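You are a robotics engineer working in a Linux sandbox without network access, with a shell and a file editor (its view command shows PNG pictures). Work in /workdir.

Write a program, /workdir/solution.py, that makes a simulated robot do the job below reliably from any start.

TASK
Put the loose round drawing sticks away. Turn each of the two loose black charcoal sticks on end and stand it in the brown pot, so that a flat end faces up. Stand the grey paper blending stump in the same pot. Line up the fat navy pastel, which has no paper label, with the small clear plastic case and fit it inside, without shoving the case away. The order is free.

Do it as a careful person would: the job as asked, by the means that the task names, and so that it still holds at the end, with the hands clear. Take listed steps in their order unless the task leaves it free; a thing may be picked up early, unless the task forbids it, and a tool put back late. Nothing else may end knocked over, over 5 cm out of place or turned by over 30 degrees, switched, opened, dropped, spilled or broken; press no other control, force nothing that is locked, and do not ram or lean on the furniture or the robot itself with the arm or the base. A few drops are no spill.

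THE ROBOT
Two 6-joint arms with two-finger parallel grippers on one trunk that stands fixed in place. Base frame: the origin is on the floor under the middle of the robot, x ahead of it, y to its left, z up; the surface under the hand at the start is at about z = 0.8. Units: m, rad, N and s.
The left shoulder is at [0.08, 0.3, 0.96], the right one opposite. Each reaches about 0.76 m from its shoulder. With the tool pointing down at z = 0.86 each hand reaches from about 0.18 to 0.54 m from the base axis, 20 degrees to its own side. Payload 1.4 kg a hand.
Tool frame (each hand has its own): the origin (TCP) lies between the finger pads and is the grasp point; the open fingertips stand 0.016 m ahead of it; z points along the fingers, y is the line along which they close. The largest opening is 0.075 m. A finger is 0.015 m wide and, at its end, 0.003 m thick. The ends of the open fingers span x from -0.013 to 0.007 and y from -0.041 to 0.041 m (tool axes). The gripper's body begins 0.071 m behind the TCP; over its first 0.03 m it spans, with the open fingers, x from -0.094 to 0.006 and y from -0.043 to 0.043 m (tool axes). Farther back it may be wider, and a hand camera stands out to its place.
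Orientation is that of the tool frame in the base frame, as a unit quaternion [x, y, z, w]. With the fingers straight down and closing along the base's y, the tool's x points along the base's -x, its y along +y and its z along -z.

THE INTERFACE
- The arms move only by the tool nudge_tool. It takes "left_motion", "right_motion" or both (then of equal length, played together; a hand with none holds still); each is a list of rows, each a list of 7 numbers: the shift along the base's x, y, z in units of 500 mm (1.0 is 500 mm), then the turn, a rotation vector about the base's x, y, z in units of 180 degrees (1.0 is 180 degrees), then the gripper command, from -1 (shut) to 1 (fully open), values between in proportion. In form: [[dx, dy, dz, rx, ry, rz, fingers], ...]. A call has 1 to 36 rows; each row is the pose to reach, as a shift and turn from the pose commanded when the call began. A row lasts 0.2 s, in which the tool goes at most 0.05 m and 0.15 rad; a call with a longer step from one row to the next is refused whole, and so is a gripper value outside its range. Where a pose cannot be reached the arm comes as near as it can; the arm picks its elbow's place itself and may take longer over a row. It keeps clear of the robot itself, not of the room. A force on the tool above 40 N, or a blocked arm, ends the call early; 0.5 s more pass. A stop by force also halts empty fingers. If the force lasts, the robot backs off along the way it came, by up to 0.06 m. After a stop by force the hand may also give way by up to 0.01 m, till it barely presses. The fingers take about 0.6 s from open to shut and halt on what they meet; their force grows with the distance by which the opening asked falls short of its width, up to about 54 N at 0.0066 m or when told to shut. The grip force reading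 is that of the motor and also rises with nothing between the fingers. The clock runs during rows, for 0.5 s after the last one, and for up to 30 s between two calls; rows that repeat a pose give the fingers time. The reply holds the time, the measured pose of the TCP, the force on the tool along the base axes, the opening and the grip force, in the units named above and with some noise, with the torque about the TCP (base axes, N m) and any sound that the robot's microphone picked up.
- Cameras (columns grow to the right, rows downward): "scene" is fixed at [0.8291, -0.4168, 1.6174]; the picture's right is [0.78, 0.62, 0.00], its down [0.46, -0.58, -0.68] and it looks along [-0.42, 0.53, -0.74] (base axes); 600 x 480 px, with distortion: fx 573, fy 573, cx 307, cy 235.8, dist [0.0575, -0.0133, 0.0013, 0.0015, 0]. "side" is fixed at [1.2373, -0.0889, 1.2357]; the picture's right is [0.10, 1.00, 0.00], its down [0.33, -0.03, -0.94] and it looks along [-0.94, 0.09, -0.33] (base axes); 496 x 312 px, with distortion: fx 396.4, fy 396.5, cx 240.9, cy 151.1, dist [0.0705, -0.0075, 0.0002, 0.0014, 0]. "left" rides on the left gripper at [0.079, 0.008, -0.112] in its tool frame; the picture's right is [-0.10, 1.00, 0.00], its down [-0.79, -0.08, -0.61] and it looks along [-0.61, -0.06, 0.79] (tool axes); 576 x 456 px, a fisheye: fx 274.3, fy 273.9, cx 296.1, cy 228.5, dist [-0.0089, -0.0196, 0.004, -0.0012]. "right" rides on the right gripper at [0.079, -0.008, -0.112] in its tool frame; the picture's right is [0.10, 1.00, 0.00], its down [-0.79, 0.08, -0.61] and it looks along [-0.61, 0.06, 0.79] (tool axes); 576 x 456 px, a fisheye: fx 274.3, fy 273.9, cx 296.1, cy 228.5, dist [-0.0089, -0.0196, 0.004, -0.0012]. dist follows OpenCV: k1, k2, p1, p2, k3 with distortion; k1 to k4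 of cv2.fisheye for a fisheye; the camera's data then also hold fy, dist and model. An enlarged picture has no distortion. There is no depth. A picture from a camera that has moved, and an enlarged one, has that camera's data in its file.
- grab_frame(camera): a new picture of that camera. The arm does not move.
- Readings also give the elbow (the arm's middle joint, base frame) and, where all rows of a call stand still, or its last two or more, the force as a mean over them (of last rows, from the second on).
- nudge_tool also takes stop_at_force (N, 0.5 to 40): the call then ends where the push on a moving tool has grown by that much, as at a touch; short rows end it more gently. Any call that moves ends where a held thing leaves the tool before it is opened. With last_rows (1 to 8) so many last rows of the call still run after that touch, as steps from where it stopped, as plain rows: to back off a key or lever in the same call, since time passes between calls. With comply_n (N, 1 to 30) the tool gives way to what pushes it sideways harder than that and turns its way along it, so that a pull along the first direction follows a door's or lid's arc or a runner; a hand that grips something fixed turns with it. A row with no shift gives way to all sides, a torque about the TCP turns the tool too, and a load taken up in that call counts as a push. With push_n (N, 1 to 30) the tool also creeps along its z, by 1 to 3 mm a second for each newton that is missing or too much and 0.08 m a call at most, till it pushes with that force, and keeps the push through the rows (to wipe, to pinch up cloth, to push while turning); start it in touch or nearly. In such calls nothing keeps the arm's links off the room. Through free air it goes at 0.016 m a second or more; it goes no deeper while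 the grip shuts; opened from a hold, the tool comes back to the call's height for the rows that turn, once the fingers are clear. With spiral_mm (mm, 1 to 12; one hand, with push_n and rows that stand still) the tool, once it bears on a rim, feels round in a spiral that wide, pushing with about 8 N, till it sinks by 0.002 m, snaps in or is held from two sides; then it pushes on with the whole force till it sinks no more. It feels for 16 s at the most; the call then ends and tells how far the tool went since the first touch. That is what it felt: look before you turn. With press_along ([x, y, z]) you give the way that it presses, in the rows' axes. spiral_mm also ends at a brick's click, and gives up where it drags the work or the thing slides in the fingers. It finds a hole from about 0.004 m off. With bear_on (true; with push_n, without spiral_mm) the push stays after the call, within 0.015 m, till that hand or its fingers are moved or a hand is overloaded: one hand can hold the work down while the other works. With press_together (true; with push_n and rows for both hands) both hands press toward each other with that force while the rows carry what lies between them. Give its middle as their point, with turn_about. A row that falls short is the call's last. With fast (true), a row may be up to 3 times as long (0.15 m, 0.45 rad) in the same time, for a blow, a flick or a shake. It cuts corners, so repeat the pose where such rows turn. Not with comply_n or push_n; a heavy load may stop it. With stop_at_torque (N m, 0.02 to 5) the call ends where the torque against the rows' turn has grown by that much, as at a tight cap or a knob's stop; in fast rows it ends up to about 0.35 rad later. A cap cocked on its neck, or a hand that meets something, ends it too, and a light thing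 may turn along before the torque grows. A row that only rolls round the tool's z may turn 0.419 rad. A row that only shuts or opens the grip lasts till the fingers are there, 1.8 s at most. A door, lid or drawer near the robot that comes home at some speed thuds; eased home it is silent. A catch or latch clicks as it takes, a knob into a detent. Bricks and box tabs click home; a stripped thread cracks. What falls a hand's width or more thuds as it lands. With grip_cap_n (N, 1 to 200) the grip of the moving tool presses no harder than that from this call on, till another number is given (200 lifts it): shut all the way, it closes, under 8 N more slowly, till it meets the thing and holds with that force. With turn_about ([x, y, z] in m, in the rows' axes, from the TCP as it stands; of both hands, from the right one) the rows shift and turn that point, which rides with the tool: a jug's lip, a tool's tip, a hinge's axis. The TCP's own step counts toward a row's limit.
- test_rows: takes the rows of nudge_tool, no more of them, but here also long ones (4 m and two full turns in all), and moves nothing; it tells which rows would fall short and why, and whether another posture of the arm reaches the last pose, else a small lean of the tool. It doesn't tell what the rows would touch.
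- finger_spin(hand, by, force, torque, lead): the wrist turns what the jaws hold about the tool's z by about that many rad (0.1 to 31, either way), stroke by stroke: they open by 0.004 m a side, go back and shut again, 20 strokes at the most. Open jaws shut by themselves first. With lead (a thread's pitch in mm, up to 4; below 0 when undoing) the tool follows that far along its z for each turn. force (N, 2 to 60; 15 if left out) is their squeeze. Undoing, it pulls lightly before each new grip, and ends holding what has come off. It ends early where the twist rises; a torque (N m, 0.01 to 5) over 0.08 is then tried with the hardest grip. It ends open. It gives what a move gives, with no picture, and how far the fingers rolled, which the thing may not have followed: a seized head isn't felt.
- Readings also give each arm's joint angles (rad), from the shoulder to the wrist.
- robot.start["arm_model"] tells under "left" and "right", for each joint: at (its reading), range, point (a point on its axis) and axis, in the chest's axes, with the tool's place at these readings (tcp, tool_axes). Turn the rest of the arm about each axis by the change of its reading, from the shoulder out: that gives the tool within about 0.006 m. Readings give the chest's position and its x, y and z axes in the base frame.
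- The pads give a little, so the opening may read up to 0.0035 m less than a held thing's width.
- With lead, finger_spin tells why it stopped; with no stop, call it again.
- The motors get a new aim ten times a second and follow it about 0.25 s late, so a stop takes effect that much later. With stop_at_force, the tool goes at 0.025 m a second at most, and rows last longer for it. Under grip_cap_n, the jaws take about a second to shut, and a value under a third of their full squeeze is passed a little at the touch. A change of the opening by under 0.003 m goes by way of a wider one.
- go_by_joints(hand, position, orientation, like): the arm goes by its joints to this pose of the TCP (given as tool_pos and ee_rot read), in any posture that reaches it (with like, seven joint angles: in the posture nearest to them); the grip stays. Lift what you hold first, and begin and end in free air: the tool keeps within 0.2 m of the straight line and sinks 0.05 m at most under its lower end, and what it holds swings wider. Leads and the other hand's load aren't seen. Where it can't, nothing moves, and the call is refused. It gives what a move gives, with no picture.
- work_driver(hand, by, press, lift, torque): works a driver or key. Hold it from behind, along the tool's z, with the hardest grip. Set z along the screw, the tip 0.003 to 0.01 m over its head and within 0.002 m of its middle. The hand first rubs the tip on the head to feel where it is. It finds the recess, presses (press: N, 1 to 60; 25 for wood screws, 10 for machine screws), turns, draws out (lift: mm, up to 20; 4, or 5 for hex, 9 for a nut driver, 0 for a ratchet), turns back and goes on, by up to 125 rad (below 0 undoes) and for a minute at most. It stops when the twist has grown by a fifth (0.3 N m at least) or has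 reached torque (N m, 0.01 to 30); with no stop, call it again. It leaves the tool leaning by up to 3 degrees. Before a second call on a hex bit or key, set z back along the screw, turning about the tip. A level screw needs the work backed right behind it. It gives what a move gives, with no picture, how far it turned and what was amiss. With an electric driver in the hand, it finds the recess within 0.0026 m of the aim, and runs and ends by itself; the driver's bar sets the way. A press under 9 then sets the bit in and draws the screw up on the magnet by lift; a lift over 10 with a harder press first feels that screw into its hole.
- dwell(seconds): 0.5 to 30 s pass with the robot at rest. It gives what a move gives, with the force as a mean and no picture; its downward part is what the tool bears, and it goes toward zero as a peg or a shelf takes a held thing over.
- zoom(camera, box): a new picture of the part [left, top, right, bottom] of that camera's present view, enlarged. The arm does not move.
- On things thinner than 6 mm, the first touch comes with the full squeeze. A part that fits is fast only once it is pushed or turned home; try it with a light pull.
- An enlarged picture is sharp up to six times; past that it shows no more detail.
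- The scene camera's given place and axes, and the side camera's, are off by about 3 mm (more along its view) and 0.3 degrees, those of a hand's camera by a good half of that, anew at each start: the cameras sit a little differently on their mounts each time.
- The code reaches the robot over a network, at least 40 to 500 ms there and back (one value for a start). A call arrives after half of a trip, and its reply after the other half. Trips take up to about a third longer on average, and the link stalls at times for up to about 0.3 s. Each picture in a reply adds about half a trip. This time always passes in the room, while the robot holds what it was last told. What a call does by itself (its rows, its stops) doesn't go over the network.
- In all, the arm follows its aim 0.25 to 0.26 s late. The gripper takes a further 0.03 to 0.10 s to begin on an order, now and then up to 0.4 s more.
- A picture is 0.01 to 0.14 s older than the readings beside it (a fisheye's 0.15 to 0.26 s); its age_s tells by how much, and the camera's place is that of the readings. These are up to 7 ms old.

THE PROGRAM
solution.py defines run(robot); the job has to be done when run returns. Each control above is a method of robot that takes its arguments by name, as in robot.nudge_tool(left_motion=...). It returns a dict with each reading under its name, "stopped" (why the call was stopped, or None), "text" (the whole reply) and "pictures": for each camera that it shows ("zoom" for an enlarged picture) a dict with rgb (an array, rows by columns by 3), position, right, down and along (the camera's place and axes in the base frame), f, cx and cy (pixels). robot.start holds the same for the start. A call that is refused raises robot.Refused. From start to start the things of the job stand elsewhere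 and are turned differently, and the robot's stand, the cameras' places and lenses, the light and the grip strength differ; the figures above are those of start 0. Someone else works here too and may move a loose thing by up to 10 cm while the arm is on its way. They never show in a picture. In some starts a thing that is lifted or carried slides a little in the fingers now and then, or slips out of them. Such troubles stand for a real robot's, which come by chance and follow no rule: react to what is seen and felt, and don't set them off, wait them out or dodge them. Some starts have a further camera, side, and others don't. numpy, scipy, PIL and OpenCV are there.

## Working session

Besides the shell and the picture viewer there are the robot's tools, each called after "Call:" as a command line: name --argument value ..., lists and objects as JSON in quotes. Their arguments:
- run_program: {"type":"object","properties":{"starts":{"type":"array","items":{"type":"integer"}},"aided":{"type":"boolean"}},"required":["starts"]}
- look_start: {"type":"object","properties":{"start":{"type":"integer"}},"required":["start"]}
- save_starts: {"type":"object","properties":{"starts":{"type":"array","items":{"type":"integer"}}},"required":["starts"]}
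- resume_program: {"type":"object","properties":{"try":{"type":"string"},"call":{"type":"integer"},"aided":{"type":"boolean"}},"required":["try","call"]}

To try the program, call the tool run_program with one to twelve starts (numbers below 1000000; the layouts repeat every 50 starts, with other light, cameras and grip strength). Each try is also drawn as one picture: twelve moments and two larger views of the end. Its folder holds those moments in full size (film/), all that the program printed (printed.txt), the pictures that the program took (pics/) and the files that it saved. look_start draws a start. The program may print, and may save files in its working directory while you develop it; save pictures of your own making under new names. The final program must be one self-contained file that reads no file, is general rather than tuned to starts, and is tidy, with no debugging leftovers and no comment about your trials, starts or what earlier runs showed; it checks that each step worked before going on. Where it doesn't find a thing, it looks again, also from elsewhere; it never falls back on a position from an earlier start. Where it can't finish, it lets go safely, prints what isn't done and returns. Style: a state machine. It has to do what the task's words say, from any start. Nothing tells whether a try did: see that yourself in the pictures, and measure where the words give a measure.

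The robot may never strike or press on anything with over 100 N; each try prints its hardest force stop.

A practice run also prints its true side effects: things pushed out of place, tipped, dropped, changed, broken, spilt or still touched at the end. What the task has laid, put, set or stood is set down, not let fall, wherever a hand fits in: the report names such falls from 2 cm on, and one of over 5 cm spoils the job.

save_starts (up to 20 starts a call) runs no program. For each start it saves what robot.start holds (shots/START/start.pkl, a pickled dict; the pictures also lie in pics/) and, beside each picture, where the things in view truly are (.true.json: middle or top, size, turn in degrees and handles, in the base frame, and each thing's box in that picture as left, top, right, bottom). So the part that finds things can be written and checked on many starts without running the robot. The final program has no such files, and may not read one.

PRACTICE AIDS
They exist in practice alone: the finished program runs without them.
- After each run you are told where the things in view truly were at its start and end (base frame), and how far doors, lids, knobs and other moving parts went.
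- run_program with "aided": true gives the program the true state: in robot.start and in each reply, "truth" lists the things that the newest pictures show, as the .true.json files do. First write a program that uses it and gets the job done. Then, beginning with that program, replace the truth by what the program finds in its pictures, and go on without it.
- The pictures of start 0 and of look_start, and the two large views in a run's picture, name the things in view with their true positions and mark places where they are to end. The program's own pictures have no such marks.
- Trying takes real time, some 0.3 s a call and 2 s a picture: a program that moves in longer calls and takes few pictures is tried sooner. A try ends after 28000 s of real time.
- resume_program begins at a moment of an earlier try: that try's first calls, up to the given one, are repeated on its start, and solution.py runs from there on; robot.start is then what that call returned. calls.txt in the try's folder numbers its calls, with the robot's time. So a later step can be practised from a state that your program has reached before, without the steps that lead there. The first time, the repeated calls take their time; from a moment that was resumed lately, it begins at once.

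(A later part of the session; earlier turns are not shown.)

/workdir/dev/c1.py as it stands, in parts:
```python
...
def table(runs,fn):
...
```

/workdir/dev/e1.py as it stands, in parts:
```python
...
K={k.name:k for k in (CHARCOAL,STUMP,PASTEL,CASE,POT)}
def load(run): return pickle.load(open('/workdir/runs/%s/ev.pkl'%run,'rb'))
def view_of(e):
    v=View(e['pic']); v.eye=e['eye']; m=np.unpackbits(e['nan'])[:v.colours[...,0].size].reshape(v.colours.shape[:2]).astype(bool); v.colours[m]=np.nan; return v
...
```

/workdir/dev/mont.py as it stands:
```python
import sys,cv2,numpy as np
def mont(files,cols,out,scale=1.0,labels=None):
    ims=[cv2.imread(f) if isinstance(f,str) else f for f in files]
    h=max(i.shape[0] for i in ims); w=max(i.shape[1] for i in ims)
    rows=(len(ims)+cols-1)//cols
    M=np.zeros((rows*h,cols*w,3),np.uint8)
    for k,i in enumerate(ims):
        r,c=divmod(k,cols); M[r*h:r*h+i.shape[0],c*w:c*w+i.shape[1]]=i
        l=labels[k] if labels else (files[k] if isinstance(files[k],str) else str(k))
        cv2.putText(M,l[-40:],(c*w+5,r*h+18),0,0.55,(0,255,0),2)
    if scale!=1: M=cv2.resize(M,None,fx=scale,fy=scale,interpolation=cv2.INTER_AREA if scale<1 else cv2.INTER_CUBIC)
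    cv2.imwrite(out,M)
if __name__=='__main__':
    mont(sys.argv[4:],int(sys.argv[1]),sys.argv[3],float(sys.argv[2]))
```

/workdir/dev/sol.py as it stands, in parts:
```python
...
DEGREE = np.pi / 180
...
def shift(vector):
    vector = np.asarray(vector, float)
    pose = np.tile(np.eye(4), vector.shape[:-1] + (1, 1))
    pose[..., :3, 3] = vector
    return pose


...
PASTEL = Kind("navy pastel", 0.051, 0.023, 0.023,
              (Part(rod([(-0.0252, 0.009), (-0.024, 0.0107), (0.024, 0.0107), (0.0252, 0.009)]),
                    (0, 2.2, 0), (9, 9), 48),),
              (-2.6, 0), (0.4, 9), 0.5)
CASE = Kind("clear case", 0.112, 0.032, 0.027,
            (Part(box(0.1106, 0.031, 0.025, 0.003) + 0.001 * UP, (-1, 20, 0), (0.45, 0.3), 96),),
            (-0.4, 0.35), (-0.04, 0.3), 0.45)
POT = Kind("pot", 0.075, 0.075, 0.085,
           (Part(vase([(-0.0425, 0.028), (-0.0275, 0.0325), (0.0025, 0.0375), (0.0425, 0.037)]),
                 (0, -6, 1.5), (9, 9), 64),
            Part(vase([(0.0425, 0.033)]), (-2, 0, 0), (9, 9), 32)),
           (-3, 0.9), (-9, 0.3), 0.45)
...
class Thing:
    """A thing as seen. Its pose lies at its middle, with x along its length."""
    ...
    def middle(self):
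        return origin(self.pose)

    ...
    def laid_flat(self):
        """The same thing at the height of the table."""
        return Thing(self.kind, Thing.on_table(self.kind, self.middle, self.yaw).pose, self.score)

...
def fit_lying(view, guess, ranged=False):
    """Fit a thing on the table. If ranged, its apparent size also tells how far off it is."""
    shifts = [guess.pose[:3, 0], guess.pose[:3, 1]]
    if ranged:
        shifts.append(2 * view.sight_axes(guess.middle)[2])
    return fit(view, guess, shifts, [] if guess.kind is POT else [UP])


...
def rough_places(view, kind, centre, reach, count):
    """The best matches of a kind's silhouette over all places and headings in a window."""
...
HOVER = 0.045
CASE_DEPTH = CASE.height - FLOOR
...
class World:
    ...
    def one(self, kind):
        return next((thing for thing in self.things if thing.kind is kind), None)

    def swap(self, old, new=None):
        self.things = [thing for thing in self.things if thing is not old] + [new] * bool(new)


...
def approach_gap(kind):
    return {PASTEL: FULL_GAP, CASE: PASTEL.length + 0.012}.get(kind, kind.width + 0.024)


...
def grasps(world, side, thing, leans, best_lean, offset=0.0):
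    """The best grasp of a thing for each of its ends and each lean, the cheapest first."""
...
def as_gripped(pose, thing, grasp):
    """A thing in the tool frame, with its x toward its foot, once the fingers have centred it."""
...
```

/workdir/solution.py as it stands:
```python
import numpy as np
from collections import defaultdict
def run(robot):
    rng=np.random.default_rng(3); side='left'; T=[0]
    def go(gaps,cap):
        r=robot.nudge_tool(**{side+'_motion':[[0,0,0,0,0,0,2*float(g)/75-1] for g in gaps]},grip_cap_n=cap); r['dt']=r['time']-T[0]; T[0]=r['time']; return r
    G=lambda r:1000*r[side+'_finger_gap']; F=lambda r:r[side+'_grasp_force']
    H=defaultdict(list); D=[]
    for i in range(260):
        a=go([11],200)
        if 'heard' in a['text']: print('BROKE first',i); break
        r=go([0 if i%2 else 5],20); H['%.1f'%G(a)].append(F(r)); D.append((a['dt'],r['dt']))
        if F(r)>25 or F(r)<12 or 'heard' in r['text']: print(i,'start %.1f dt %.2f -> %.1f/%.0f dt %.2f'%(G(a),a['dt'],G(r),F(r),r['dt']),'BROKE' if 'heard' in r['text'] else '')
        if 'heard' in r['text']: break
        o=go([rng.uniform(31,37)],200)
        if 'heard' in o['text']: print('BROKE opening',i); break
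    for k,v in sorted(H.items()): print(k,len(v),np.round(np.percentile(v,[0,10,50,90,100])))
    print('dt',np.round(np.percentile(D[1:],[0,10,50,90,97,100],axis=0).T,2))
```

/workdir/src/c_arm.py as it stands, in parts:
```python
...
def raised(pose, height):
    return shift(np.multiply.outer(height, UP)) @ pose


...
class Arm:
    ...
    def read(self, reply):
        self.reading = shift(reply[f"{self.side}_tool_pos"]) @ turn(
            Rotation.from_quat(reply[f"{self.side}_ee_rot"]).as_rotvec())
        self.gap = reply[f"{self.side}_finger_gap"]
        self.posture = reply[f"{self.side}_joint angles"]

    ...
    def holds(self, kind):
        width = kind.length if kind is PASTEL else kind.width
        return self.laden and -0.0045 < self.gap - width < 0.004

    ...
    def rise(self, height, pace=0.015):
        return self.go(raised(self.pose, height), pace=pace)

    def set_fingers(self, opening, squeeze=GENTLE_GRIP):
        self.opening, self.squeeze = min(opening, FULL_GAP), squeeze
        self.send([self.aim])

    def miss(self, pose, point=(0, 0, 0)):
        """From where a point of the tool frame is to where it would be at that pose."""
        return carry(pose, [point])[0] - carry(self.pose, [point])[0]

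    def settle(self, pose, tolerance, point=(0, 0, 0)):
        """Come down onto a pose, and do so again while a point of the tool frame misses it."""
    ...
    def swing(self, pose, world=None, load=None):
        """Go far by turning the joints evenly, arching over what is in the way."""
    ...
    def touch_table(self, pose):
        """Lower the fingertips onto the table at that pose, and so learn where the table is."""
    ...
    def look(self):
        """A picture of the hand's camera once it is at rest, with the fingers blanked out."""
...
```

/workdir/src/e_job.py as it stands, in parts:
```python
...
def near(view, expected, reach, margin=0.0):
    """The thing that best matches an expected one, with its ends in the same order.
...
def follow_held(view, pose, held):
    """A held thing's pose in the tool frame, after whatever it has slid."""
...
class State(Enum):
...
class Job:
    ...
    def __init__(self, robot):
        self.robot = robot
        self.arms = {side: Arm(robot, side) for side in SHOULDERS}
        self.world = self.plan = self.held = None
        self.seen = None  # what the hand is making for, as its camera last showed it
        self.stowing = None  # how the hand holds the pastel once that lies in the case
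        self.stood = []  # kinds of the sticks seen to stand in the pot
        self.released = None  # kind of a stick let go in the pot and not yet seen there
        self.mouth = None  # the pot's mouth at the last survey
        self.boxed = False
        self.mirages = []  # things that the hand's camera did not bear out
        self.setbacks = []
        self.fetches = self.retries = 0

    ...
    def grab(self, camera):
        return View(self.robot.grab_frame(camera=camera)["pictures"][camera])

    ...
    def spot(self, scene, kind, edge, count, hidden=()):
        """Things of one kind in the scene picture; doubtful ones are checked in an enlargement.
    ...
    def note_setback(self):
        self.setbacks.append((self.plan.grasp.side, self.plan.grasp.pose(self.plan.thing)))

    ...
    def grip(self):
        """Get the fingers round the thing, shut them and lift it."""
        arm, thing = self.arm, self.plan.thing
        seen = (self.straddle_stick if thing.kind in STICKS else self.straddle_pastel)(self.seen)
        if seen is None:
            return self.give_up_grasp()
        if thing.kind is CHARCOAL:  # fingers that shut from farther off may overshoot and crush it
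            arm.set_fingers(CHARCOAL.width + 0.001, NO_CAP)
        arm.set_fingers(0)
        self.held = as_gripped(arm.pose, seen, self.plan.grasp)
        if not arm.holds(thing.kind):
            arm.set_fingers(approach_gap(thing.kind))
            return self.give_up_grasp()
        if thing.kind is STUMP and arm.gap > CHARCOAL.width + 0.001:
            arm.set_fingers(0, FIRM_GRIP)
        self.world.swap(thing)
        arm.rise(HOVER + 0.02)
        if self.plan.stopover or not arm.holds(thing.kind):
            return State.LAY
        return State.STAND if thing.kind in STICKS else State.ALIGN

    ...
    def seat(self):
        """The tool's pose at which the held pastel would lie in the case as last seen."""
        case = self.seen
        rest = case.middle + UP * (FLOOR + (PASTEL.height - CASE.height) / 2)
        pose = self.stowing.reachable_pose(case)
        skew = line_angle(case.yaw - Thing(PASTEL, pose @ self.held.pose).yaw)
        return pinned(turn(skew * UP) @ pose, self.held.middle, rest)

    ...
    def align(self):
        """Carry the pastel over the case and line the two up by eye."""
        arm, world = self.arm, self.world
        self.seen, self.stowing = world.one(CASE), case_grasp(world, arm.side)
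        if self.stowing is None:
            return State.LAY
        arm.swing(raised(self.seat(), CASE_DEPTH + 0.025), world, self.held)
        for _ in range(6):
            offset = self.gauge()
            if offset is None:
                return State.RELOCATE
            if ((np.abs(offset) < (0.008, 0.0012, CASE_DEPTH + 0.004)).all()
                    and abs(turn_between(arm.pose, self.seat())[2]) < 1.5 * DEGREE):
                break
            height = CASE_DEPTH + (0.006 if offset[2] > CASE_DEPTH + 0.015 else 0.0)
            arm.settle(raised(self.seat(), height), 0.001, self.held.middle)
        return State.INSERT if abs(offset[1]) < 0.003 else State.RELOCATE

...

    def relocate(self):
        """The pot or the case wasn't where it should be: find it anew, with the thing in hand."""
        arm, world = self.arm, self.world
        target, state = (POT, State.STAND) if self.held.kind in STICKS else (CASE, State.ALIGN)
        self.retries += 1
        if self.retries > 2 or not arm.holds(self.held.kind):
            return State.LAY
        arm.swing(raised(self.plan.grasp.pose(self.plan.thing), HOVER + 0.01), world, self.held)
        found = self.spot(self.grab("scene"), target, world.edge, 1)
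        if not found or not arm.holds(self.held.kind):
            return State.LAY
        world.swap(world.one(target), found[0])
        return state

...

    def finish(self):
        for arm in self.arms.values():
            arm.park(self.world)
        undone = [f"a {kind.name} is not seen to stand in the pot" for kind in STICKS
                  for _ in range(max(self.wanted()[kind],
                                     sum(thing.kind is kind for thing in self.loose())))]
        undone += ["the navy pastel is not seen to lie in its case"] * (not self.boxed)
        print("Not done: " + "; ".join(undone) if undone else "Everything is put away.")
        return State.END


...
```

```bash
cd /workdir; cat dev/build.sh; cat dev/e2.py; cat dev/o1.py; cat dev/hook.py; ls runs | tail -20
```

```text
cd /workdir; cat src/[a-z]_*.py > dev/sol.py
if [ "$1" = final ]; then cp dev/sol.py solution.py; else cat dev/sol.py dev/hook.py > solution.py; fi
from e1 import *
ims=[]
for a in sys.argv[1:]:
    run,n=a.split(':'); e=[e for e in load(run) if e.get('pic',{}).get('n')==int(n)][0]; img=show(e); cv2.putText(img,a,(10,30),0,1,(0,0,255),2); ims.append(img)
    if e['tag']=='near':
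        v=view_of(e); ex=Thing(K[e['exp'][0]],e['exp'][1])
        print(a,[('%s s%.2f free%d'%(np.round((t.middle-ex.middle)*1000),t.score,lies_free(v,t))) for t in [fit_lying(v,g,True) for g in rough_places(v,ex.kind,ex.middle[:2],(0.03,0.03),3)]])
h=max(i.shape[0] for i in ims); w=max(i.shape[1] for i in ims); ims=[cv2.copyMakeBorder(i,0,h-i.shape[0],0,w-i.shape[1],0) for i in ims]
c=1 if len(ims)==1 else 2 if len(ims)<=4 else 3
while len(ims)%c: ims.append(np.zeros_like(ims[0]))
out=np.vstack([np.hstack(ims[i:i+c]) for i in range(0,len(ims),c)]); f=min(1,1600/out.shape[1]); cv2.imwrite('/tmp/e.png',cv2.resize(out,None,fx=f,fy=f,interpolation=cv2.INTER_AREA))
import re,glob,sys,numpy as np
rows=[]
for run in sorted(glob.glob('/workdir/runs/0*')):
    if int(run.split('/')[-1][:3]) not in (12,13,14,18,19,20,22,32,38): continue
    try: L=open(run+'/log.txt').read().split('\n')
    except OSError: continue
    st=side=None; o={'l':[],'r':[]}
    for l in L:
        if re.match('[A-Z]+ #',l): st=l.split()[0]
        m=re.match(r'  swing #\d+ (\w)',l)
        if m: side=m.group(1)
        m=re.match(r'  near #\d+ (\w\w) (-?\d+),(-?\d+),(\d+) y(-?\d+) .*T\[\w\w (-?\d+),(-?\d+),(\d+) y(-?\d+)',l)
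        if m and st=='APPROACH':
            v=list(map(int,m.groups()[1:])); d=np.array(v[:2])-v[4:6]
            if np.linalg.norm(d)<60: o[side].append((*d,(v[3]-v[7]+90)%180-90))
    for s in o:
        if o[s]: a=np.array(o[s]); rows.append((np.linalg.norm(np.median(a[:,:2],0)),run.split('/')[-1],s,a.tolist()[:5]))
rows.sort(reverse=True)
for r in rows[:16]: print('%.0f'%r[0],*r[1:])
print(len(rows),np.round(np.percentile([r[0] for r in rows],[25,50,75,90,95,99])))


# ======================= development hook (not part of the final program)
import pickle as _pk, time as _time, traceback as _tb, sys as _sys
_CALLS=open('moves.txt','w'); _LOG=open('log.txt','w'); _EV=[]; _S={'truth':[], 't':0,'n':0,'job':None,'npic':0}
_N={CHARCOAL:'charcoal stick',STUMP:'paper blending stump',PASTEL:'fat pastel',CASE:'clear pastel case',POT:'brush water pot'}
def L(*a): print(*a,file=_LOG,flush=True)
def mm(v): return ','.join('%.0f'%(1000*x) for x in v)
def mm1(v): return ','.join('%.1f'%(1000*x) for x in v)
def _true(kind,at):
    c=[t for t in _S['truth'] if t['name']==_N[kind] and 'centre' in t]
    return min(c,key=lambda t:np.linalg.norm(np.array(t['centre'])-at),default=None)
def _ts(kind,at):
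    t=_true(kind,at)
    return '' if t is None else ' T[%s %s y%.0f t%s%s]'%(kind.name[:2],mm(t['centre']),t.get('yaw',0),t.get('tilt',t.get('tilt_deg','')),' f%.0f'%(1000*t['foot_top_z'][0]) if kind in STICKS and 'foot_top_z' in t else '')
def TH(t): return 'None' if t is None else '%s %s y%.0f s%.2f'%(t.kind.name[:2],mm(t.middle),t.yaw/DEGREE,t.score)
class _R:
    def __init__(s,r): s._r=r; s.start=r.start; s.Refused=r.Refused; _S['truth']=r.start.get('truth',[])
    def __getattr__(s,n):
        f=getattr(s._r,n)
        def g(**k):
            r=f(**k); _S['n']+=1
            if r.get('truth'): _S['truth']=r['truth']
            _S['t']=r.get('time',_S['t'])
            for p in r.get('pictures',{}).values(): p['n']=_S['n']
            if n=='nudge_tool':
                sd='left' if 'left_motion' in k else 'right'; rows=k[sd+'_motion']; p=np.array(r[sd+'_tool_pos']); q=_S.get(sd,np.array(s.start[sd+'_tool_pos'])); _S[sd]=p
                print('#%d t%.1f %s %s rows%d cmd %s got %s at %s F %s'%(_S['n'],r['time'],'<'.join([x for x in (_sys._getframe(i).f_code.co_name for i in range(2,7)) if x not in ('<genexpr>','play','g','_g')][:3]),sd[0],len(rows),mm(np.array(rows[-1][:3])*0.5),mm(p-q),mm(p),np.round(r[sd+'_ft_force']).astype(int)),_held(),'|','el%.2f'%r[sd+'_joint angles'][3],'G%.0f'%r[sd+'_grasp_force'],' / '.join(x for x in r['text'].split('\n') if not x.startswith(('left_','right_','time','chest','truth')) and 'joints allow' not in x)[:400],file=_CALLS,flush=True)
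            if r.get('stopped'): L('   STOPPED',r['stopped']); print('STOP',_S['n'],r['stopped'][:80])
            if 'sound' in r or 'heard' in r.get('text',''): L('   SOUND',r.get('sound'),r['text'][-120:])
            return r
        return g
def _wrap(owner,name,after):
    f=getattr(owner,name)
    def g(*a,**k):
        r=f(*a,**k)
        try: after(r,*a,**k)
        except Exception: L('hook error',_tb.format_exc()[-300:])
        return r
    setattr(owner,name,g)
def _ev(tag,view,things,**k):
    _EV.append(dict(tag=tag,pic=view.picture,eye=view.eye,nan=np.packbits(np.isnan(view.colours[...,0])),things=[(t.kind.name,t.pose,t.score) for t in things if t],truth=_S['truth'],**k))
class _G:
    def __getattr__(s,n): return globals()[n]
    def __setattr__(s,n,v): globals()[n]=v
_M=_G()
def _a(r,view,exp,*a,**k):
    L('  near #%d'%view.picture['n'],TH(r),'d',mm1(r.middle-exp.middle) if r else '',_ts(exp.kind,exp.middle)); _ev('near',view,[r],exp=(exp.kind.name,exp.pose))
_wrap(_M,'near',_a)
_fh=follow_held
def follow_held(view,pose,held):
    v0=View(view.picture); v0.eye=view.eye; v0.colours=view.colours.copy()
    r=_fh(view,pose,held); w=Thing(r.kind,pose@r.pose,r.score); t=_true(r.kind,w.middle); o=''
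    if t: o=' true-in-tool '+mm((np.array(t['centre'])-origin(pose))@pose[:3,:3])+' wt%.0f'%(np.arcsin(abs(w.pose[2,0]))/DEGREE)
    L('  held #%d'%view.picture['n'],mm1(held.middle),'->',mm1(r.middle),'b%.0f->%.0f'%tuple(np.arctan2(h.pose[2,0],np.hypot(h.pose[0,0],h.pose[1,0]))/DEGREE for h in (held,r)),'s%.2f'%r.score,o,_ts(r.kind,w.middle))
    _ev('held',v0,[w],tool=pose,exp=(held.kind.name,held.pose)); return r
def _a(r,view,exp,*a,**k):
    L('  pot #%d'%view.picture['n'],TH(r),'d',mm(r.middle-exp.middle) if r else '','tilt',np.round(r.pose[:2,2]/DEGREE,1) if r else '',_ts(POT,exp.middle)); _ev('pot',view,[r],exp=(exp.kind.name,exp.pose))
_wrap(_M,'sight_pot',_a)
_wrap(_M,'has_gained',lambda r,a,b:(L('  gained',r),_EV.append(dict(tag='gain',a=np.float16(a),b=np.float16(b),r=r))))
def _held():
    j=_S['job']; o=''
    if j and j.held is not None and j.plan:
        at=carry(j.arm.pose,[j.held.middle])[0]; o=_ts(j.held.kind,at)+_ts(POT if j.held.kind in STICKS else CASE,at)
    return o
def _a(r,arm,pose,*a,**k): L('  swing' if not a or not isinstance(a[0],float) else '  settle','#%d'%_S['n'],arm.side[0],r,'to',mm(origin(pose)),'miss',mm1(arm.miss(pose)),'gap%.1f'%(1000*arm.gap))
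_wrap(Arm,'swing',_a); _wrap(Arm,'settle',_a)
_wrap(Arm,'touch_table',lambda r,arm,pose:L('  touch #%d'%_S['n'],r,'misread %.1f'%(1000*arm.misread),'miss',mm1(arm.miss(pose))))
_wrap(Arm,'lower',lambda r,arm,*a:L('  lower #%d left %.1f'%(_S['n'],1000*r),_held()))
_wrap(Arm,'wiggle',lambda r,arm,*a:L('  wiggle #%d'%_S['n'],mm(origin(arm.pose)),_held()))
def _a(r,view,exp,*a,**k):
    L('  case #%d'%view.picture['n'],TH(r),_ts(CASE,exp.middle)); _ev('case',view,[r],exp=(exp.kind.name,exp.pose))
_wrap(_M,'sight_case',_a)
_sf=Arm.set_fingers
def _set(arm,o,*a):
    b=_held() if o else ''; _sf(arm,o,*a); L('  fingers #%d'%_S['n'],'%.0f gap %.1f'%(1000*o,1000*arm.gap),'at',mm(origin(arm.pose)),b,'=>',_held())
Arm.set_fingers=_set
_go=Arm.go
def _g(arm,*p,**k):
    r=_go(arm,*p,**k)
    if _sys._getframe(1).f_code.co_name not in ('settle','touch_table','rise','lower') or _sys._getframe(2).f_code.co_name in('stand','insert') and _sys._getframe(1).f_code.co_name=='rise': L('  go #%d'%_S['n'],'miss',mm1(arm.miss(p[-1])),_held())
    return r
Arm.go=_g
_wrap(Job,'spot',lambda r,j,scene,kind,*a:L('  spot',kind.name[:2],' | '.join(TH(t) for t in r)))
_wrap(Job,'enlarge',lambda r,j,scene,p:_ev('zoom',r,[],at=p.mean(0)))
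_wrap(Job,'grab',lambda r,j,c:_ev(c,r,[]))
def _a(r,j):
    if r is None: return
    p=_true(PASTEL,j.seen.middle); c=_true(CASE,j.seen.middle); o=''
    if p and c:
        y=np.radians(c['yaw']); y+=np.pi*(np.cos(y-j.seen.yaw)<0)
        o='true '+mm((np.array(p['centre'])-c['centre']-UP*0.002)@turn(y*UP)[:3,:3])+' ct%s'%c.get('tilt')
    L('  GAUGE',mm1(r),o)
_wrap(Job,'gauge',_a)
def _st(name):
    f=getattr(Job,name)
    def g(j):
        _S['job']=j; L('%s #%d t=%.0f'%(name.upper(),_S['n'],_S['t'])); _S.setdefault('seq',[]).append(name[:2]); r=f(j)
        if name=='choose' and r is State.APPROACH:
            p=j.plan; g=p.grasp; L('  plan',TH(p.thing),g.side,'b%.0f r%.0f cost %.1f'%(g.lean/DEGREE,g.roll/DEGREE,p.cost),'via '+TH(p.stopover) if p.stopover else '')
        if name=='survey': L('  edge %.3f'%j.world.edge,'stood',len(j.stood),'boxed',j.boxed,'things',len(j.world.things))
        return r
    setattr(Job,name,g)
for _n in ('survey','choose','approach','grip','stand','align','insert','relocate','lay','finish'): _st(_n)
_run=run
def run(robot):
    try: _run(_R(robot))
    except Exception: L(_tb.format_exc()); print(_tb.format_exc()[-600:])
    finally:
        print(' '.join(s for s in _S.get('seq',[]) if s not in('su','ch','fi')),'t=%.0f'%_S['t']); _pk.dump(_EV,open('ev.pkl','wb'))
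038_start322
038_start324
038_start330
038_start335
038_start339
039_start317
040_start317
041_start317
042_start233
043_start317
044_start233
045_start317
046_start317
047_start317
048_start317
049_start233
050_start317
051_start317
052_start233
053_start317
```

```bash
cd /workdir; cut -c1-190 runs/038_start320/log.txt | head -230
```

```text
SURVEY #0 t=0
  swing #1 l True to 220,470,950 miss 0.1,0.2,-0.4 gap37.4
  swing #3 r True to 220,-470,950 miss 0.2,0.0,0.3 gap38.2
  spot po po 724,41,842 y0 s0.87
  spot ch ch 500,242,805 y109 s0.91 | ch 544,161,805 y90 s0.90
  spot bl bl 354,170,807 y13 s0.71
  spot na na 414,-69,812 y81 s0.81
  spot cl cl 421,25,814 y156 s0.78
  edge 0.288 stood 0 boxed False things 6
CHOOSE #9 t=12
  plan ch 500,242,805 y109 s0.91 left b22 r0 cost 0.0 
APPROACH #9 t=12
  swing #10 l True to 484,291,862 miss -1.2,-3.7,-4.8 gap34.6
  near #12 ch 512,246,810 y112 s0.97 d 11.7,3.8,5.5  T[ch 507,241,805 y-71 t0 f800]
GRIP #12 t=26
  touch #14 True misread 1.3 miss 1.2,2.5,-0.2
  near #16 ch 511,246,809 y112 s0.98 d -0.8,0.0,4.0  T[ch 507,241,805 y-71 t0 f800]
  fingers #18 0 gap 8.9 at 496,292,817  => 
STAND #19 t=39
  held #21 39.6,0.0,30.6 -> 43.0,0.6,32.1 b24->24 s0.80  true-in-tool 43,7,33 wt1  T[ch 503,238,845 y-70 t2 f840]
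  swing #22 l True to 597,30,1020 miss 1.8,-0.1,-10.5 gap8.9
  held #24 43.0,0.6,32.1 -> 43.2,0.8,32.2 b24->24 s0.55  true-in-tool 47,7,33 wt75  T[ch 594,31,972 y172 t74 f910]
  pot #24 po 727,33,853 y0 s0.77 d 3,-8,11 tilt [-0.5  3.7]  T[po 730,42,842 y-101 t0]
  go #25 miss 1.1,1.2,-9.6  T[ch 725,55,1012 y-76 t93 f950] T[po 730,42,842 y-101 t0]
  go #26 miss 0.0,-0.2,15.9  T[ch 725,56,951 y-108 t91 f889] T[po 730,42,842 y-101 t0]
  lower #34 left 0.3  T[ch 734,54,870 y-156 t86 f807] T[po 730,42,842 y-101 t0]
  fingers #35 34 gap 33.8 at 726,59,929  T[ch 734,54,870 y-156 t86 f807] T[po 730,42,842 y-101 t0] =>  T[ch 749,52,864 y-177 t73 f803] T[po 730,42,842 y-101 t0]
  go #36 miss -2.8,-1.1,17.3  T[ch 749,52,864 y-177 t73 f803] T[po 730,42,842 y-101 t0]
SURVEY #36 t=78
  swing #37 l True to 220,470,950 miss -2.1,-2.0,-8.0 gap37.9
  spot po po 724,42,842 y0 s0.85
  gained True
  spot ch ch 544,161,805 y90 s0.90
  spot bl bl 354,171,807 y13 s0.75
  spot na na 414,-69,812 y81 s0.81
  spot cl cl 421,25,814 y156 s0.79
  edge 0.290 stood 1 boxed False things 5
CHOOSE #43 t=86
  plan ch 544,161,805 y90 s0.90 left b22 r0 cost 0.0 
APPROACH #43 t=86
  swing #44 l True to 544,212,862 miss -0.6,-3.4,-1.6 gap33.8
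  near #46 ch 555,162,810 y92 s0.97 d 11.9,0.8,4.8  T[ch 550,160,805 y-90 t0 f800]
GRIP #46 t=100
  touch #48 True misread 1.2 miss 1.2,0.6,-0.1
  near #50 ch 555,162,808 y92 s0.97 d -0.7,-0.0,2.9  T[ch 550,160,805 y-90 t0 f800]
  fingers #52 0 gap 8.9 at 553,212,817  =>  T[ch 553,160,805 y-89 t15 f799] T[po 730,42,842 y-101 t0]
STAND #53 t=112
  held #55 41.5,0.0,30.5 -> 44.0,0.5,31.5 b23->23 s0.80  true-in-tool 44,5,33 wt0  T[ch 547,156,844 y-90 t13 f837]
  swing #56 l True to 640,134,1020 miss 1.0,0.4,-2.1 gap8.9
  held #58 44.0,0.5,31.5 -> 45.3,0.7,33.9 b23->25 s0.74  true-in-tool 50,4,34 wt76  T[ch 639,146,962 y131 t71 f902]
  pot #58 po 733,35,857 y0 s0.67 d 9,-7,15 tilt [-1.3  3.2]  T[po 730,42,842 y-101 t0]
  go #59 miss 4.3,-2.4,-14.2  T[ch 715,36,1014 y54 t90 f952] T[po 730,42,842 y-101 t0]
  go #60 miss 0.4,0.2,11.1  T[ch 719,34,954 y68 t87 f892] T[po 730,42,842 y-101 t0]
  lower #68 left -0.0  T[ch 728,29,867 y93 t83 f805] T[po 730,42,842 y-101 t0]
  fingers #69 34 gap 33.8 at 717,20,925  T[ch 728,29,867 y93 t83 f805] T[po 730,42,842 y-101 t0] =>  T[ch 729,21,864 y96 t77 f803] T[po 730,42,842 y-101 t0]
  go #70 miss -1.2,1.5,15.6  T[ch 749,52,864 y-177 t73 f803] T[po 730,42,842 y-101 t0]
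SURVEY #70 t=154
  swing #71 l True to 220,470,950 miss -0.6,-0.6,-5.2 gap37.9
  spot po po 724,41,842 y0 s0.85
  gained True
  spot ch 
  spot bl bl 354,171,807 y13 s0.75
  spot na na 414,-69,812 y81 s0.81
  spot cl cl 421,25,814 y156 s0.79
  edge 0.290 stood 2 boxed False things 4
CHOOSE #77 t=161
  plan bl 354,171,807 y13 s0.75 left b18 r3 cost 0.3 
APPROACH #77 t=161
  swing #78 l True to 399,181,862 miss -1.8,-2.1,-2.7 gap37.9
  near #79 bl 361,164,807 y16 s0.87 d 6.4,-6.6,0.5  T[bl 361,168,807 y-167 t0 f800]
GRIP #79 t=174
  touch #81 True misread -1.4 miss 0.7,0.4,-0.6
  near #82 bl 361,164,809 y16 s0.71 d -0.4,0.4,2.0  T[bl 361,168,807 y-167 t0 f800]
  fingers #83 0 gap 13.2 at 402,180,817  =>  T[ch 729,21,864 y96 t77 f803] T[po 730,42,842 y-101 t0]
  fingers #84 0 gap 12.7 at 402,180,817  =>  T[bl 359,173,808 y-167 t8 f799] T[po 730,42,842 y-101 t0]
STAND #85 t=187
  held #86 38.4,0.0,23.7 -> 32.6,1.5,34.9 b18->36 s0.62  true-in-tool 29,5,41 wt17  T[bl 360,170,832 y-166 t21 f804]
   STOPPED stopped in row 11 (left hand): the held thing left the tool; the commanded pose is now the measured one
  swing #87 l False to 623,154,1027 miss 99.8,-9.3,53.3 gap0.0
LAY #87 t=190
SURVEY #87 t=190
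  swing #88 l True to 220,470,950 miss -1.3,1.2,3.9 gap37.9
  spot po po 724,41,842 y0 s0.85
  spot ch 
  spot bl bl 467,158,807 y9 s0.74
  spot na na 414,-69,812 y81 s0.81
  spot cl cl 421,25,814 y156 s0.79
  edge 0.288 stood 2 boxed False things 4
CHOOSE #93 t=197
  plan na 414,-69,812 y81 s0.81 right b5 r0 cost 1.1 
APPROACH #93 t=197
  swing #94 r True to 413,-68,871 miss -8.3,-1.3,-4.6 gap74.9
  near #95 na 436,-41,804 y76 s0.90 d 21.6,27.3,-7.6  T[na 422,-70,811 y79 t0]
GRIP #95 t=210
  settle #98 r True to 434,-41,818 miss -1.8,-3.8,-0.5 gap74.9
  settle #102 r True to 425,-40,817 miss 7.7,4.4,-0.7 gap74.9
  settle #106 r True to 424,-42,818 miss 1.4,0.7,0.4 gap74.9
  fingers #108 0 gap 51.8 at 423,-43,817  =>  T[bl 474,157,807 y-171 t63 f798] T[po 730,42,842 y-101 t0]
ALIGN #109 t=241
  swing #110 r True to 418,20,874 miss 34.1,32.0,6.5 gap51.8
  held #111 -3.8,0.0,11.9 -> -2.5,-1.1,9.8 b0->0 s0.78  true-in-tool 26,-18,8 wt4  T[na 389,-44,858 y157 t15]
  near #111 None d   T[cl 428,24,813 y157 t0]
  case #111 None  T[cl 428,24,813 y157 t0]
RELOCATE #111 t=247
  swing #112 r True to 413,-68,881 miss -15.0,-12.4,-8.7 gap51.8
  spot cl cl 342,112,814 y20 s0.54
ALIGN #117 t=254
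  swing #118 r True to 342,107,873 miss 6.4,16.3,13.1 gap51.8
  held #120 -2.5,-1.1,9.8 -> -4.0,-1.5,11.9 b0->-0 s0.73  true-in-tool 41,4,10 wt3  T[na 346,51,844 y-158 t20]
  near #120 None d   T[cl 428,24,813 y157 t0]
  case #120 None  T[cl 428,24,813 y157 t0]
RELOCATE #120 t=265
  swing #121 r True to 413,-68,881 miss -14.6,-14.1,1.5 gap51.8
  spot cl cl 350,103,814 y19 s0.53
ALIGN #126 t=274
  swing #127 r True to 350,97,874 miss 4.9,14.7,-0.5 gap51.8
  held #129 -4.0,-1.5,11.9 -> -3.7,-1.5,11.5 b-0->-0 s0.74  true-in-tool 40,3,9 wt2  T[na 355,44,859 y-158 t19]
  near #129 None d   T[cl 428,24,813 y157 t0]
  case #129 None  T[cl 428,24,813 y157 t0]
RELOCATE #129 t=285
LAY #129 t=285
  swing #130 r True to 413,-68,871 miss -6.6,-9.7,-5.2 gap51.6
  touch #134 True misread -4.8 miss 15.0,7.7,7.7
  fingers #135 75 gap 74.6 at 397,-80,819  T[na 399,-100,812 y84 t13] T[cl 428,24,813 y157 t0] =>  T[na 399,-100,811 y84 t13] T[cl 428,24,813 y157 t0]
SURVEY #136 t=305
  swing #137 r True to 220,-470,950 miss 11.7,-15.1,-11.1 gap37.2
  spot po po 724,41,842 y0 s0.84
  spot ch 
  spot bl bl 467,158,807 y9 s0.71
  spot na na 391,-99,812 y85 s0.83
  spot cl cl 421,25,814 y156 s0.79
  edge 0.288 stood 2 boxed False things 4
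CHOOSE #142 t=312
  plan bl 467,158,807 y9 s0.71 left b5 r3 cost 4.6 via bl 428,180,807 y-135 s0.00
APPROACH #142 t=312
  swing #143 l True to 468,159,862 miss -3.1,-1.8,-10.2 gap37.9
  near #144 bl 473,153,811 y12 s0.94 d 5.9,-4.9,3.7  T[bl 474,157,807 y-171 t63 f798]
GRIP #144 t=325
  touch #146 True misread -0.9 miss -2.0,1.0,-0.6
  near #147 bl 473,154,810 y12 s0.81 d -0.5,0.5,3.1  T[bl 474,157,807 y-171 t63 f798]
  fingers #148 0 gap 13.2 at 474,158,817  =>  T[na 399,-100,811 y84 t13] T[cl 428,24,813 y157 t0]
  fingers #149 0 gap 13.0 at 474,158,817  =>  T[bl 473,161,807 y-170 t49 f797] T[po 730,42,842 y-101 t0]
LAY #150 t=338
  swing #151 l True to 429,181,861 miss 0.3,3.8,-1.1 gap13.0
  touch #153 True misread -0.3 miss -2.8,1.3,-0.1
  fingers #154 38 gap 37.7 at 425,184,817  T[bl 428,179,807 y-138 t51 f797] T[po 730,42,842 y-101 t0] =>  T[bl 428,179,807 y-138 t51 f797] T[po 730,42,842 y-101 t0]
SURVEY #155 t=351
  swing #156 l True to 220,470,950 miss -3.2,0.6,-5.2 gap37.9
  spot po po 724,41,842 y0 s0.85
  spot ch 
  spot bl bl 421,181,807 y42 s0.73
  spot na na 391,-99,812 y85 s0.83
  spot cl cl 421,25,814 y156 s0.79
  edge 0.290 stood 2 boxed False things 4
CHOOSE #161 t=358
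  plan bl 421,181,807 y42 s0.73 left b22 r0 cost 0.0 
APPROACH #161 t=358
  swing #163 l True to 387,150,862 miss 0.5,-2.2,0.2 gap37.9
  near #165 bl 425,177,810 y45 s0.90 d 3.2,-3.4,3.0  T[bl 428,179,807 y-138 t51 f797]
GRIP #165 t=378
  touch #167 True misread 1.1 miss -1.0,1.8,-0.1
  near #169 bl 423,180,806 y45 s0.80 d -1.7,3.1,-1.5  T[bl 428,179,807 y-138 t51 f797]
  fingers #170 0 gap 13.2 at 397,138,816  =>  T[bl 436,170,807 y-139 t21 f798] T[po 730,42,842 y-101 t0]
  fingers #171 0 gap 12.7 at 397,138,816  =>  T[bl 436,170,807 y-139 t21 f798] T[po 730,42,842 y-101 t0]
STAND #172 t=392
  held #174 40.0,0.0,27.5 -> 38.3,0.8,27.8 b24->25 s0.69  true-in-tool 39,6,29 wt2  T[bl 429,176,851 y-139 t18 f840]
  swing #175 l True to 645,146,1025 miss 1.0,4.1,-4.6 gap12.7
  held #177 38.3,0.8,27.8 -> 38.2,1.4,27.0 b25->24 s0.71  true-in-tool 44,3,32 wt76  T[bl 643,146,975 y-31 t77 f903]
  pot #177 po 736,36,856 y0 s0.64 d 12,-5,13 tilt [-0.8  2.9]  T[po 730,42,842 y-101 t0]
  go #178 miss 6.5,-4.1,9.3  T[bl 724,50,995 y-156 t93 f922] T[po 730,42,842 y-101 t0]
  go #179 miss 0.1,1.0,1.1  T[bl 732,45,970 y-156 t94 f897] T[po 730,42,842 y-101 t0]
  lower #189 left 2.6  T[bl 735,42,876 y-59 t88 f803] T[po 730,42,842 y-101 t0]
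  fingers #190 38 gap 37.9 at 727,41,929  T[bl 735,42,876 y-59 t88 f803] T[po 730,42,842 y-101 t0] =>  T[bl 749,31,873 y-43 t77 f801] T[po 730,42,842 y-101 t0]
  go #191 miss -0.7,2.0,9.3  T[bl 749,31,873 y-43 t77 f801] T[po 730,42,842 y-101 t0]
SURVEY #191 t=437
  swing #192 l True to 220,470,950 miss -0.4,0.0,-1.9 gap37.9
  spot po po 724,41,842 y0 s0.82
  gained True
  spot ch 
  spot bl 
  spot na na 391,-99,812 y85 s0.83
  spot cl cl 421,25,814 y156 s0.79
  edge 0.290 stood 3 boxed False things 3
CHOOSE #197 t=445
  plan na 391,-99,812 y85 s0.83 right b0 r0 cost 3.0 
APPROACH #197 t=445
  swing #198 r True to 388,-98,870 miss -2.5,2.9,-2.7 gap74.9
  near #199 na 411,-74,806 y81 s0.84 d 20.7,24.4,-5.5  T[na 399,-100,811 y84 t13]
GRIP #199 t=458
  settle #201 r True to 409,-74,820 miss -0.3,0.0,0.5 gap74.9
  settle #204 r True to 398,-73,819 miss 0.6,0.2,0.4 gap74.9
  fingers #206 0 gap 51.6 at 397,-72,818  =>  T[bl 749,31,873 y-43 t77 f801] T[po 730,42,842 y-101 t0]
ALIGN #207 t=475
  swing #208 r True to 418,19,874 miss -3.2,0.1,-12.4 gap51.6
  held #209 -4.6,0.0,11.3 -> -1.6,-0.8,8.5 b0->0 s0.81  true-in-tool 31,-17,11 wt1  T[na 426,-14,868 y160 t8]
  near #209 None d   T[cl 428,24,813 y157 t0]
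  case #209 None  T[cl 428,24,813 y157 t0]
RELOCATE #209 t=481
  swing #210 r True to 388,-98,881 miss 2.9,-4.5,4.8 gap51.6
  spot cl cl 296,100,814 y8 s0.48
ALIGN #215 t=487
  swing #216 r True to 296,97,872 miss -5.0,0.8,-10.2 gap51.6
  held #218 -1.6,-0.8,8.5 -> -0.5,-0.6,6.9 b0->0 s0.76  true-in-tool 44,-8,7 wt1  T[na 315,55,865 y-168 t11]
  near #218 None d   T[cl 428,24,813 y157 t0]
  case #218 None  T[cl 428,24,813 y157 t0]
RELOCATE #218 t=498
  swing #219 r True to 388,-98,881 miss 3.7,-3.9,7.0 gap50.6
  spot cl cl 294,99,814 y8 s0.48
ALIGN #224 t=505
  swing #225 r True to 293,97,870 miss -5.4,1.6,-8.3 gap50.6
  held #227 -0.5,-0.6,6.9 -> -0.0,-0.7,6.6 b0->0 s0.79  true-in-tool 44,-8,6 wt1  T[na 313,54,863 y-171 t8]
  near #227 None d   T[cl 428,24,813 y157 t0]
  case #227 None  T[cl 428,24,813 y157 t0]
RELOCATE #227 t=516
LAY #227 t=516
  swing #228 r True to 388,-98,870 miss 4.1,-4.4,4.5 gap50.6
  touch #230 True misread 0.5 miss -2.6,-1.4,9.1
  fingers #231 75 gap 74.6 at 390,-103,816  T[na 391,-120,812 y87 t12] T[cl 428,24,813 y157 t0] =>  T[na 391,-119,811 y87 t11] T[cl 428,24,813 y157 t0]
SURVEY #232 t=532
  swing #233 r True to 220,-470,950 miss -2.0,-0.2,-6.0 gap37.9
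  spot po po 725,41,842 y0 s0.82
  spot ch 
  spot bl 
  spot na na 383,-118,812 y87 s0.82
  spot cl cl 421,25,814 y156 s0.78
  edge 0.290 stood 3 boxed False things 3
CHOOSE #237 t=539
  plan na 383,-118,812 y87 s0.82 right b5 r0 cost 1.1 
APPROACH #237 t=539
  swing #238 r True to 381,-118,871 miss -2.5,3.6,-2.8 gap74.9
```

```bash
cd /workdir/dev; cat e1.py; python e2.py 038_start320:111 038_start320:120
```

```text
import sys,pickle,numpy as np,cv2
sys.path.insert(0,'/workdir/dev')
from sol import *
from mont import mont
K={k.name:k for k in (CHARCOAL,STUMP,PASTEL,CASE,POT)}
def load(run): return pickle.load(open('/workdir/runs/%s/ev.pkl'%run,'rb'))
def view_of(e):
    v=View(e['pic']); v.eye=e['eye']; m=np.unpackbits(e['nan'])[:v.colours[...,0].size].reshape(v.colours.shape[:2]).astype(bool); v.colours[m]=np.nan; return v
def draw(v,things,col=(0,255,0),img=None,S=2,gain=1):
    if img is None:
        img=cv2.resize(np.uint8(np.clip(v.picture['rgb'][...,::-1].astype(float)*gain,0,255)),None,fx=S,fy=S,interpolation=cv2.INTER_CUBIC)
    for t in things:
        for part,spots,n in outlines(v,t.kind,t.pose):
            for p in v.pixels(spots): cv2.circle(img,tuple(np.int32(np.round((p+.5)*S-.5))),1,col,-1)
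    return img
def show(e,S=2,exp=True,gain=1):
    v=view_of(e); img=draw(v,[Thing(K[n],p,s) for n,p,s in e['things']],S=S,gain=gain)
    if exp and e['tag'] in('near','pot'): draw(v,[Thing(K[e['exp'][0]],e['exp'][1])],(0,0,255),img,S)
    return img
if __name__=='__main__':
    ev=load(sys.argv[1]); ns=[int(a) for a in sys.argv[2:]]; ims=[]
    for n in ns:
        es=[e for e in ev if e.get('pic',{}).get('n')==n]; img=show(es[0])
        for e in es[1:]: draw(view_of(e),[Thing(K[n],p,s) for n,p,s in e['things']],(0,255,255),img)
        cv2.putText(img,str(n),(10,30),0,1,(0,0,255),2); ims.append(img)
    h=max(i.shape[0] for i in ims); w=max(i.shape[1] for i in ims); ims=[cv2.copyMakeBorder(i,0,h-i.shape[0],0,w-i.shape[1],0) for i in ims]
    c=1 if len(ims)==1 else 2 if len(ims)<=4 else 3
    while len(ims)%c: ims.append(np.zeros_like(ims[0]))
    out=np.vstack([np.hstack(ims[i:i+c]) for i in range(0,len(ims),c)]); f=min(1,1700/out.shape[1]); cv2.imwrite('/tmp/e.png',cv2.resize(out,None,fx=f,fy=f,interpolation=cv2.INTER_AREA))
```

View /tmp/e.png

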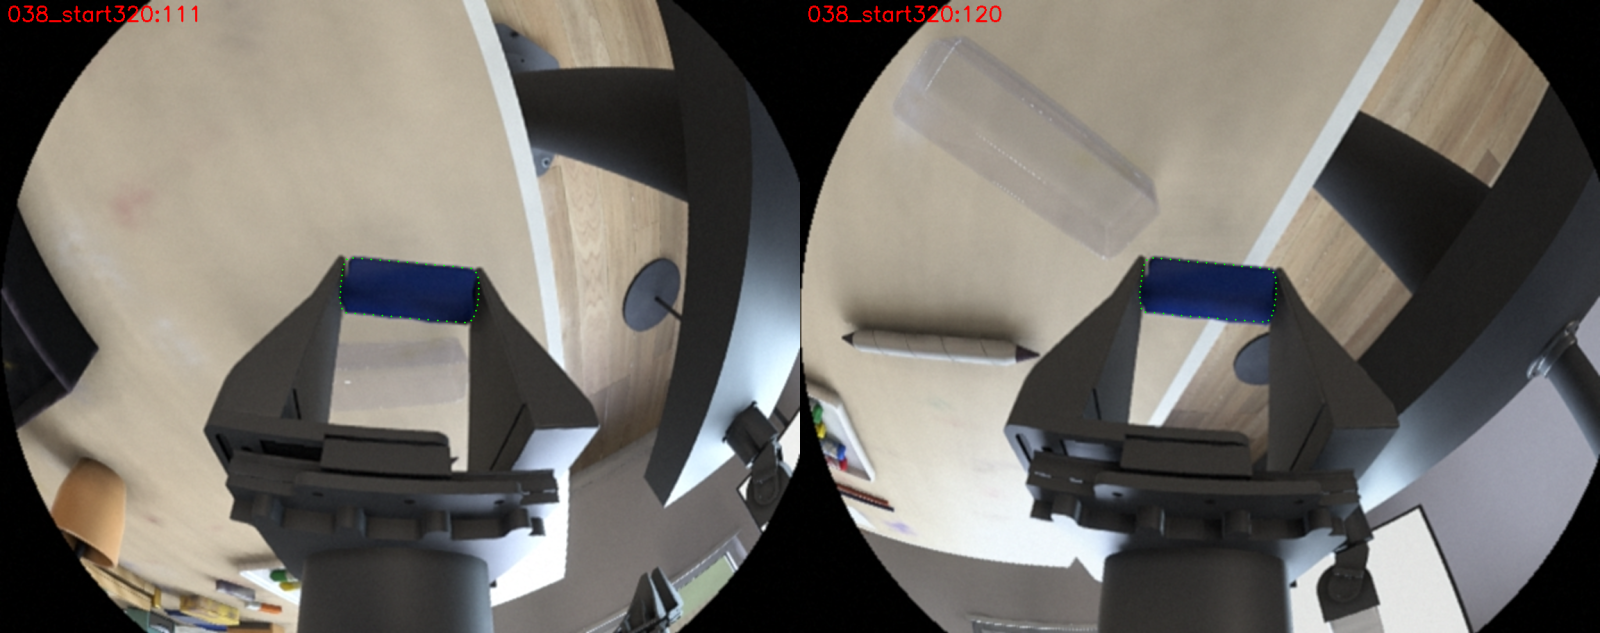

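```bash
cd /workdir; cp -r src dev/src_before_320 2>/dev/null; python - <<'EOF'
p='src/e_job.py'; s=open(p).read()
old=s[s.index('    def relocate(self):'):s.index('    def finish(self):')]
new='''    def peer_at_case(self):
        """The case as seen from beside its place, where the fingers hide less of the table."""
        arm = self.arm
        arm.swing(raised(self.seat() @ shift([-0.06, 0, 0]), CASE_DEPTH + 0.045), self.world,
                  self.held)
        view = arm.look()
        self.held = follow_held(view, arm.pose, self.held)
        case = near(view, self.seen.laid_flat(), 0.11, margin=0.1)
        return case and case.laid_flat()

    def relocate(self):
        """The pot or the case wasn't where it should be: find it anew, with the thing in hand."""
        arm, world, kind = self.arm, self.world, self.held.kind
        old = world.one(CASE if kind is PASTEL else POT)
        self.retries += 1
        if self.retries > 2:
            self.note_setback()
        if self.retries > 2 or not arm.holds(kind):
            return State.LAY
        new = self.peer_at_case() if kind is PASTEL else None
        if new is None:
            arm.swing(raised(self.source, HOVER + 0.01), world, self.held)
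            new = next((thing for thing in self.spot(self.grab("scene"), old.kind, world.edge, 1)
                        if thing.score > old.score - 0.15), None)
        if new is None or not arm.holds(kind):
            return State.LAY
        world.swap(old, new)
        return State.ALIGN if kind is PASTEL else State.STAND

    def lay(self):
        """Set down what is still in the hand: at its stopover, or else where it came from."""
        arm, world, pose = self.arm, self.world, self.source
        if self.plan.stopover:
            options = grasps(world, arm.side, self.plan.stopover,
                             [self.plan.grasp.lean / DEGREE], 0)
            pose = next(option for option in options if not option.flip).pose(self.plan.stopover)
        if arm.laden:
            arm.swing(raised(pose, HOVER), world, self.held)
        if arm.laden:
            arm.touch_table(pose)
            arm.set_fingers(max(approach_gap(self.held.kind), arm.gap + 0.02))
            arm.rise(HOVER + 0.02, pace=0.01)
        return State.SURVEY

'''
s=s.replace(old,new)
s=s.replace('''        self.stowing = None  # how''','''        self.source = None  # the tool's pose at which the held thing was gripped
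        self.stowing = None  # how''')
s=s.replace('''        self.held = as_gripped(arm.pose, seen, self.plan.grasp)
''','''        self.source, self.held = arm.pose, as_gripped(arm.pose, seen, self.plan.grasp)
''')
s=s.replace('''        arm.swing(raised(self.seat(), CASE_DEPTH + 0.025), world, self.held)
        for _ in range(6):''','''        hover = raised(self.seat(), CASE_DEPTH + 0.025)
        arm.swing(hover, world, self.held)
        if np.linalg.norm(arm.miss(hover)[:2]) > 0.012:
            arm.settle(hover, 0.008)
        for _ in range(6):''')
open(p,'w').write(s)
EOF
sh dev/build.sh; awk 'length>100' src/*.py; cd dev; cat > /tmp/w.py <<'EOF'
from e1 import *
import time
ev=load('038_start320')
for n in (111,120,129,209,218,227):
    e=[e for e in ev if e.get('pic',{}).get('n')==n and e['tag']=='near'][0]
    v=view_of(e); ex=Thing(K[e['exp'][0]],e['exp'][1]); t=time.time()
    r=near(v,ex,0.11,0.1); print(n,np.round(ex.middle,3),r and (np.round(r.middle,3),round(r.yaw/DEGREE),round(r.score,2)),round(time.time()-t,1))
    print('   ',[(np.round(t.middle,3),round(t.score,2)) for t in [fit_lying(v,g,True) for g in rough_places(v,ex.kind,ex.middle[:2],(0.11,0.11),5)]])
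EOF
PYTHONPATH=. python /tmp/w.py
```

```text
Traceback (most recent call last):
  File "/tmp/w.py", line 1, in <module>
    from e1 import *
  File "/workdir/dev/e1.py", line 1, in <module>
    import sys,pickle,numpy as np,cv2
ModuleNotFoundError: No module named 'cv2'
```

```bash
cd /workdir/dev; cp /tmp/w.py w1.py; python w1.py
```

```text
111 [0.421 0.025 0.814] None 0.5
    [(array([0.373, 0.054, 0.812]), 0.27), (array([0.333, 0.013, 0.814]), 0.26), (array([0.36 , 0.089, 0.8  ]), 0.26), (array([0.371, 0.094, 0.808]), 0.28), (array([0.373, 0.015, 0.81 ]), 0.3)]
120 [0.342 0.112 0.814] (array([0.421, 0.069, 0.827]), -23, 0.66) 0.5
    [(array([0.421, 0.069, 0.827]), 0.66), (array([0.439, 0.064, 0.824]), 0.51), (array([0.402, 0.08 , 0.822]), 0.42), (array([0.397, 0.082, 0.822]), 0.42), (array([0.377, 0.092, 0.822]), 0.37)]
129 [0.35  0.103 0.814] (array([0.424, 0.07 , 0.827]), -23, 0.7) 0.5
    [(array([0.424, 0.07 , 0.827]), 0.7), (array([0.424, 0.07 , 0.827]), 0.7), (array([0.445, 0.063, 0.824]), 0.46), (array([0.398, 0.083, 0.824]), 0.42), (array([0.384, 0.09 , 0.823]), 0.39)]
209 [0.421 0.025 0.814] None 0.5
    [(array([0.31 , 0.086, 0.809]), 0.25), (array([0.3  , 0.088, 0.779]), 0.41), (array([0.437, 0.066, 0.825]), 0.0), (array([0.31 , 0.044, 0.81 ]), 0.2), (array([0.306, 0.121, 0.799]), 0.32)]
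218 [0.296 0.1   0.814] None 0.5
    [(array([0.291, 0.089, 0.812]), 0.38), (array([0.292, 0.102, 0.818]), 0.4), (array([0.29 , 0.138, 0.8  ]), 0.38), (array([0.293, 0.141, 0.821]), 0.33), (array([0.292, 0.072, 0.82 ]), 0.31)]
227 [0.294 0.099 0.814] None 0.3
    [(array([0.288, 0.092, 0.815]), 0.29), (array([0.292, 0.125, 0.822]), 0.35), (array([0.291, 0.091, 0.823]), 0.41), (array([0.291, 0.072, 0.819]), 0.31), (array([0.292, 0.218, 0.797]), 0.41)]
```

```bash
cd /workdir/dev; python e2.py 038_start320:209 038_start320:218
```

```text
(no output)
```

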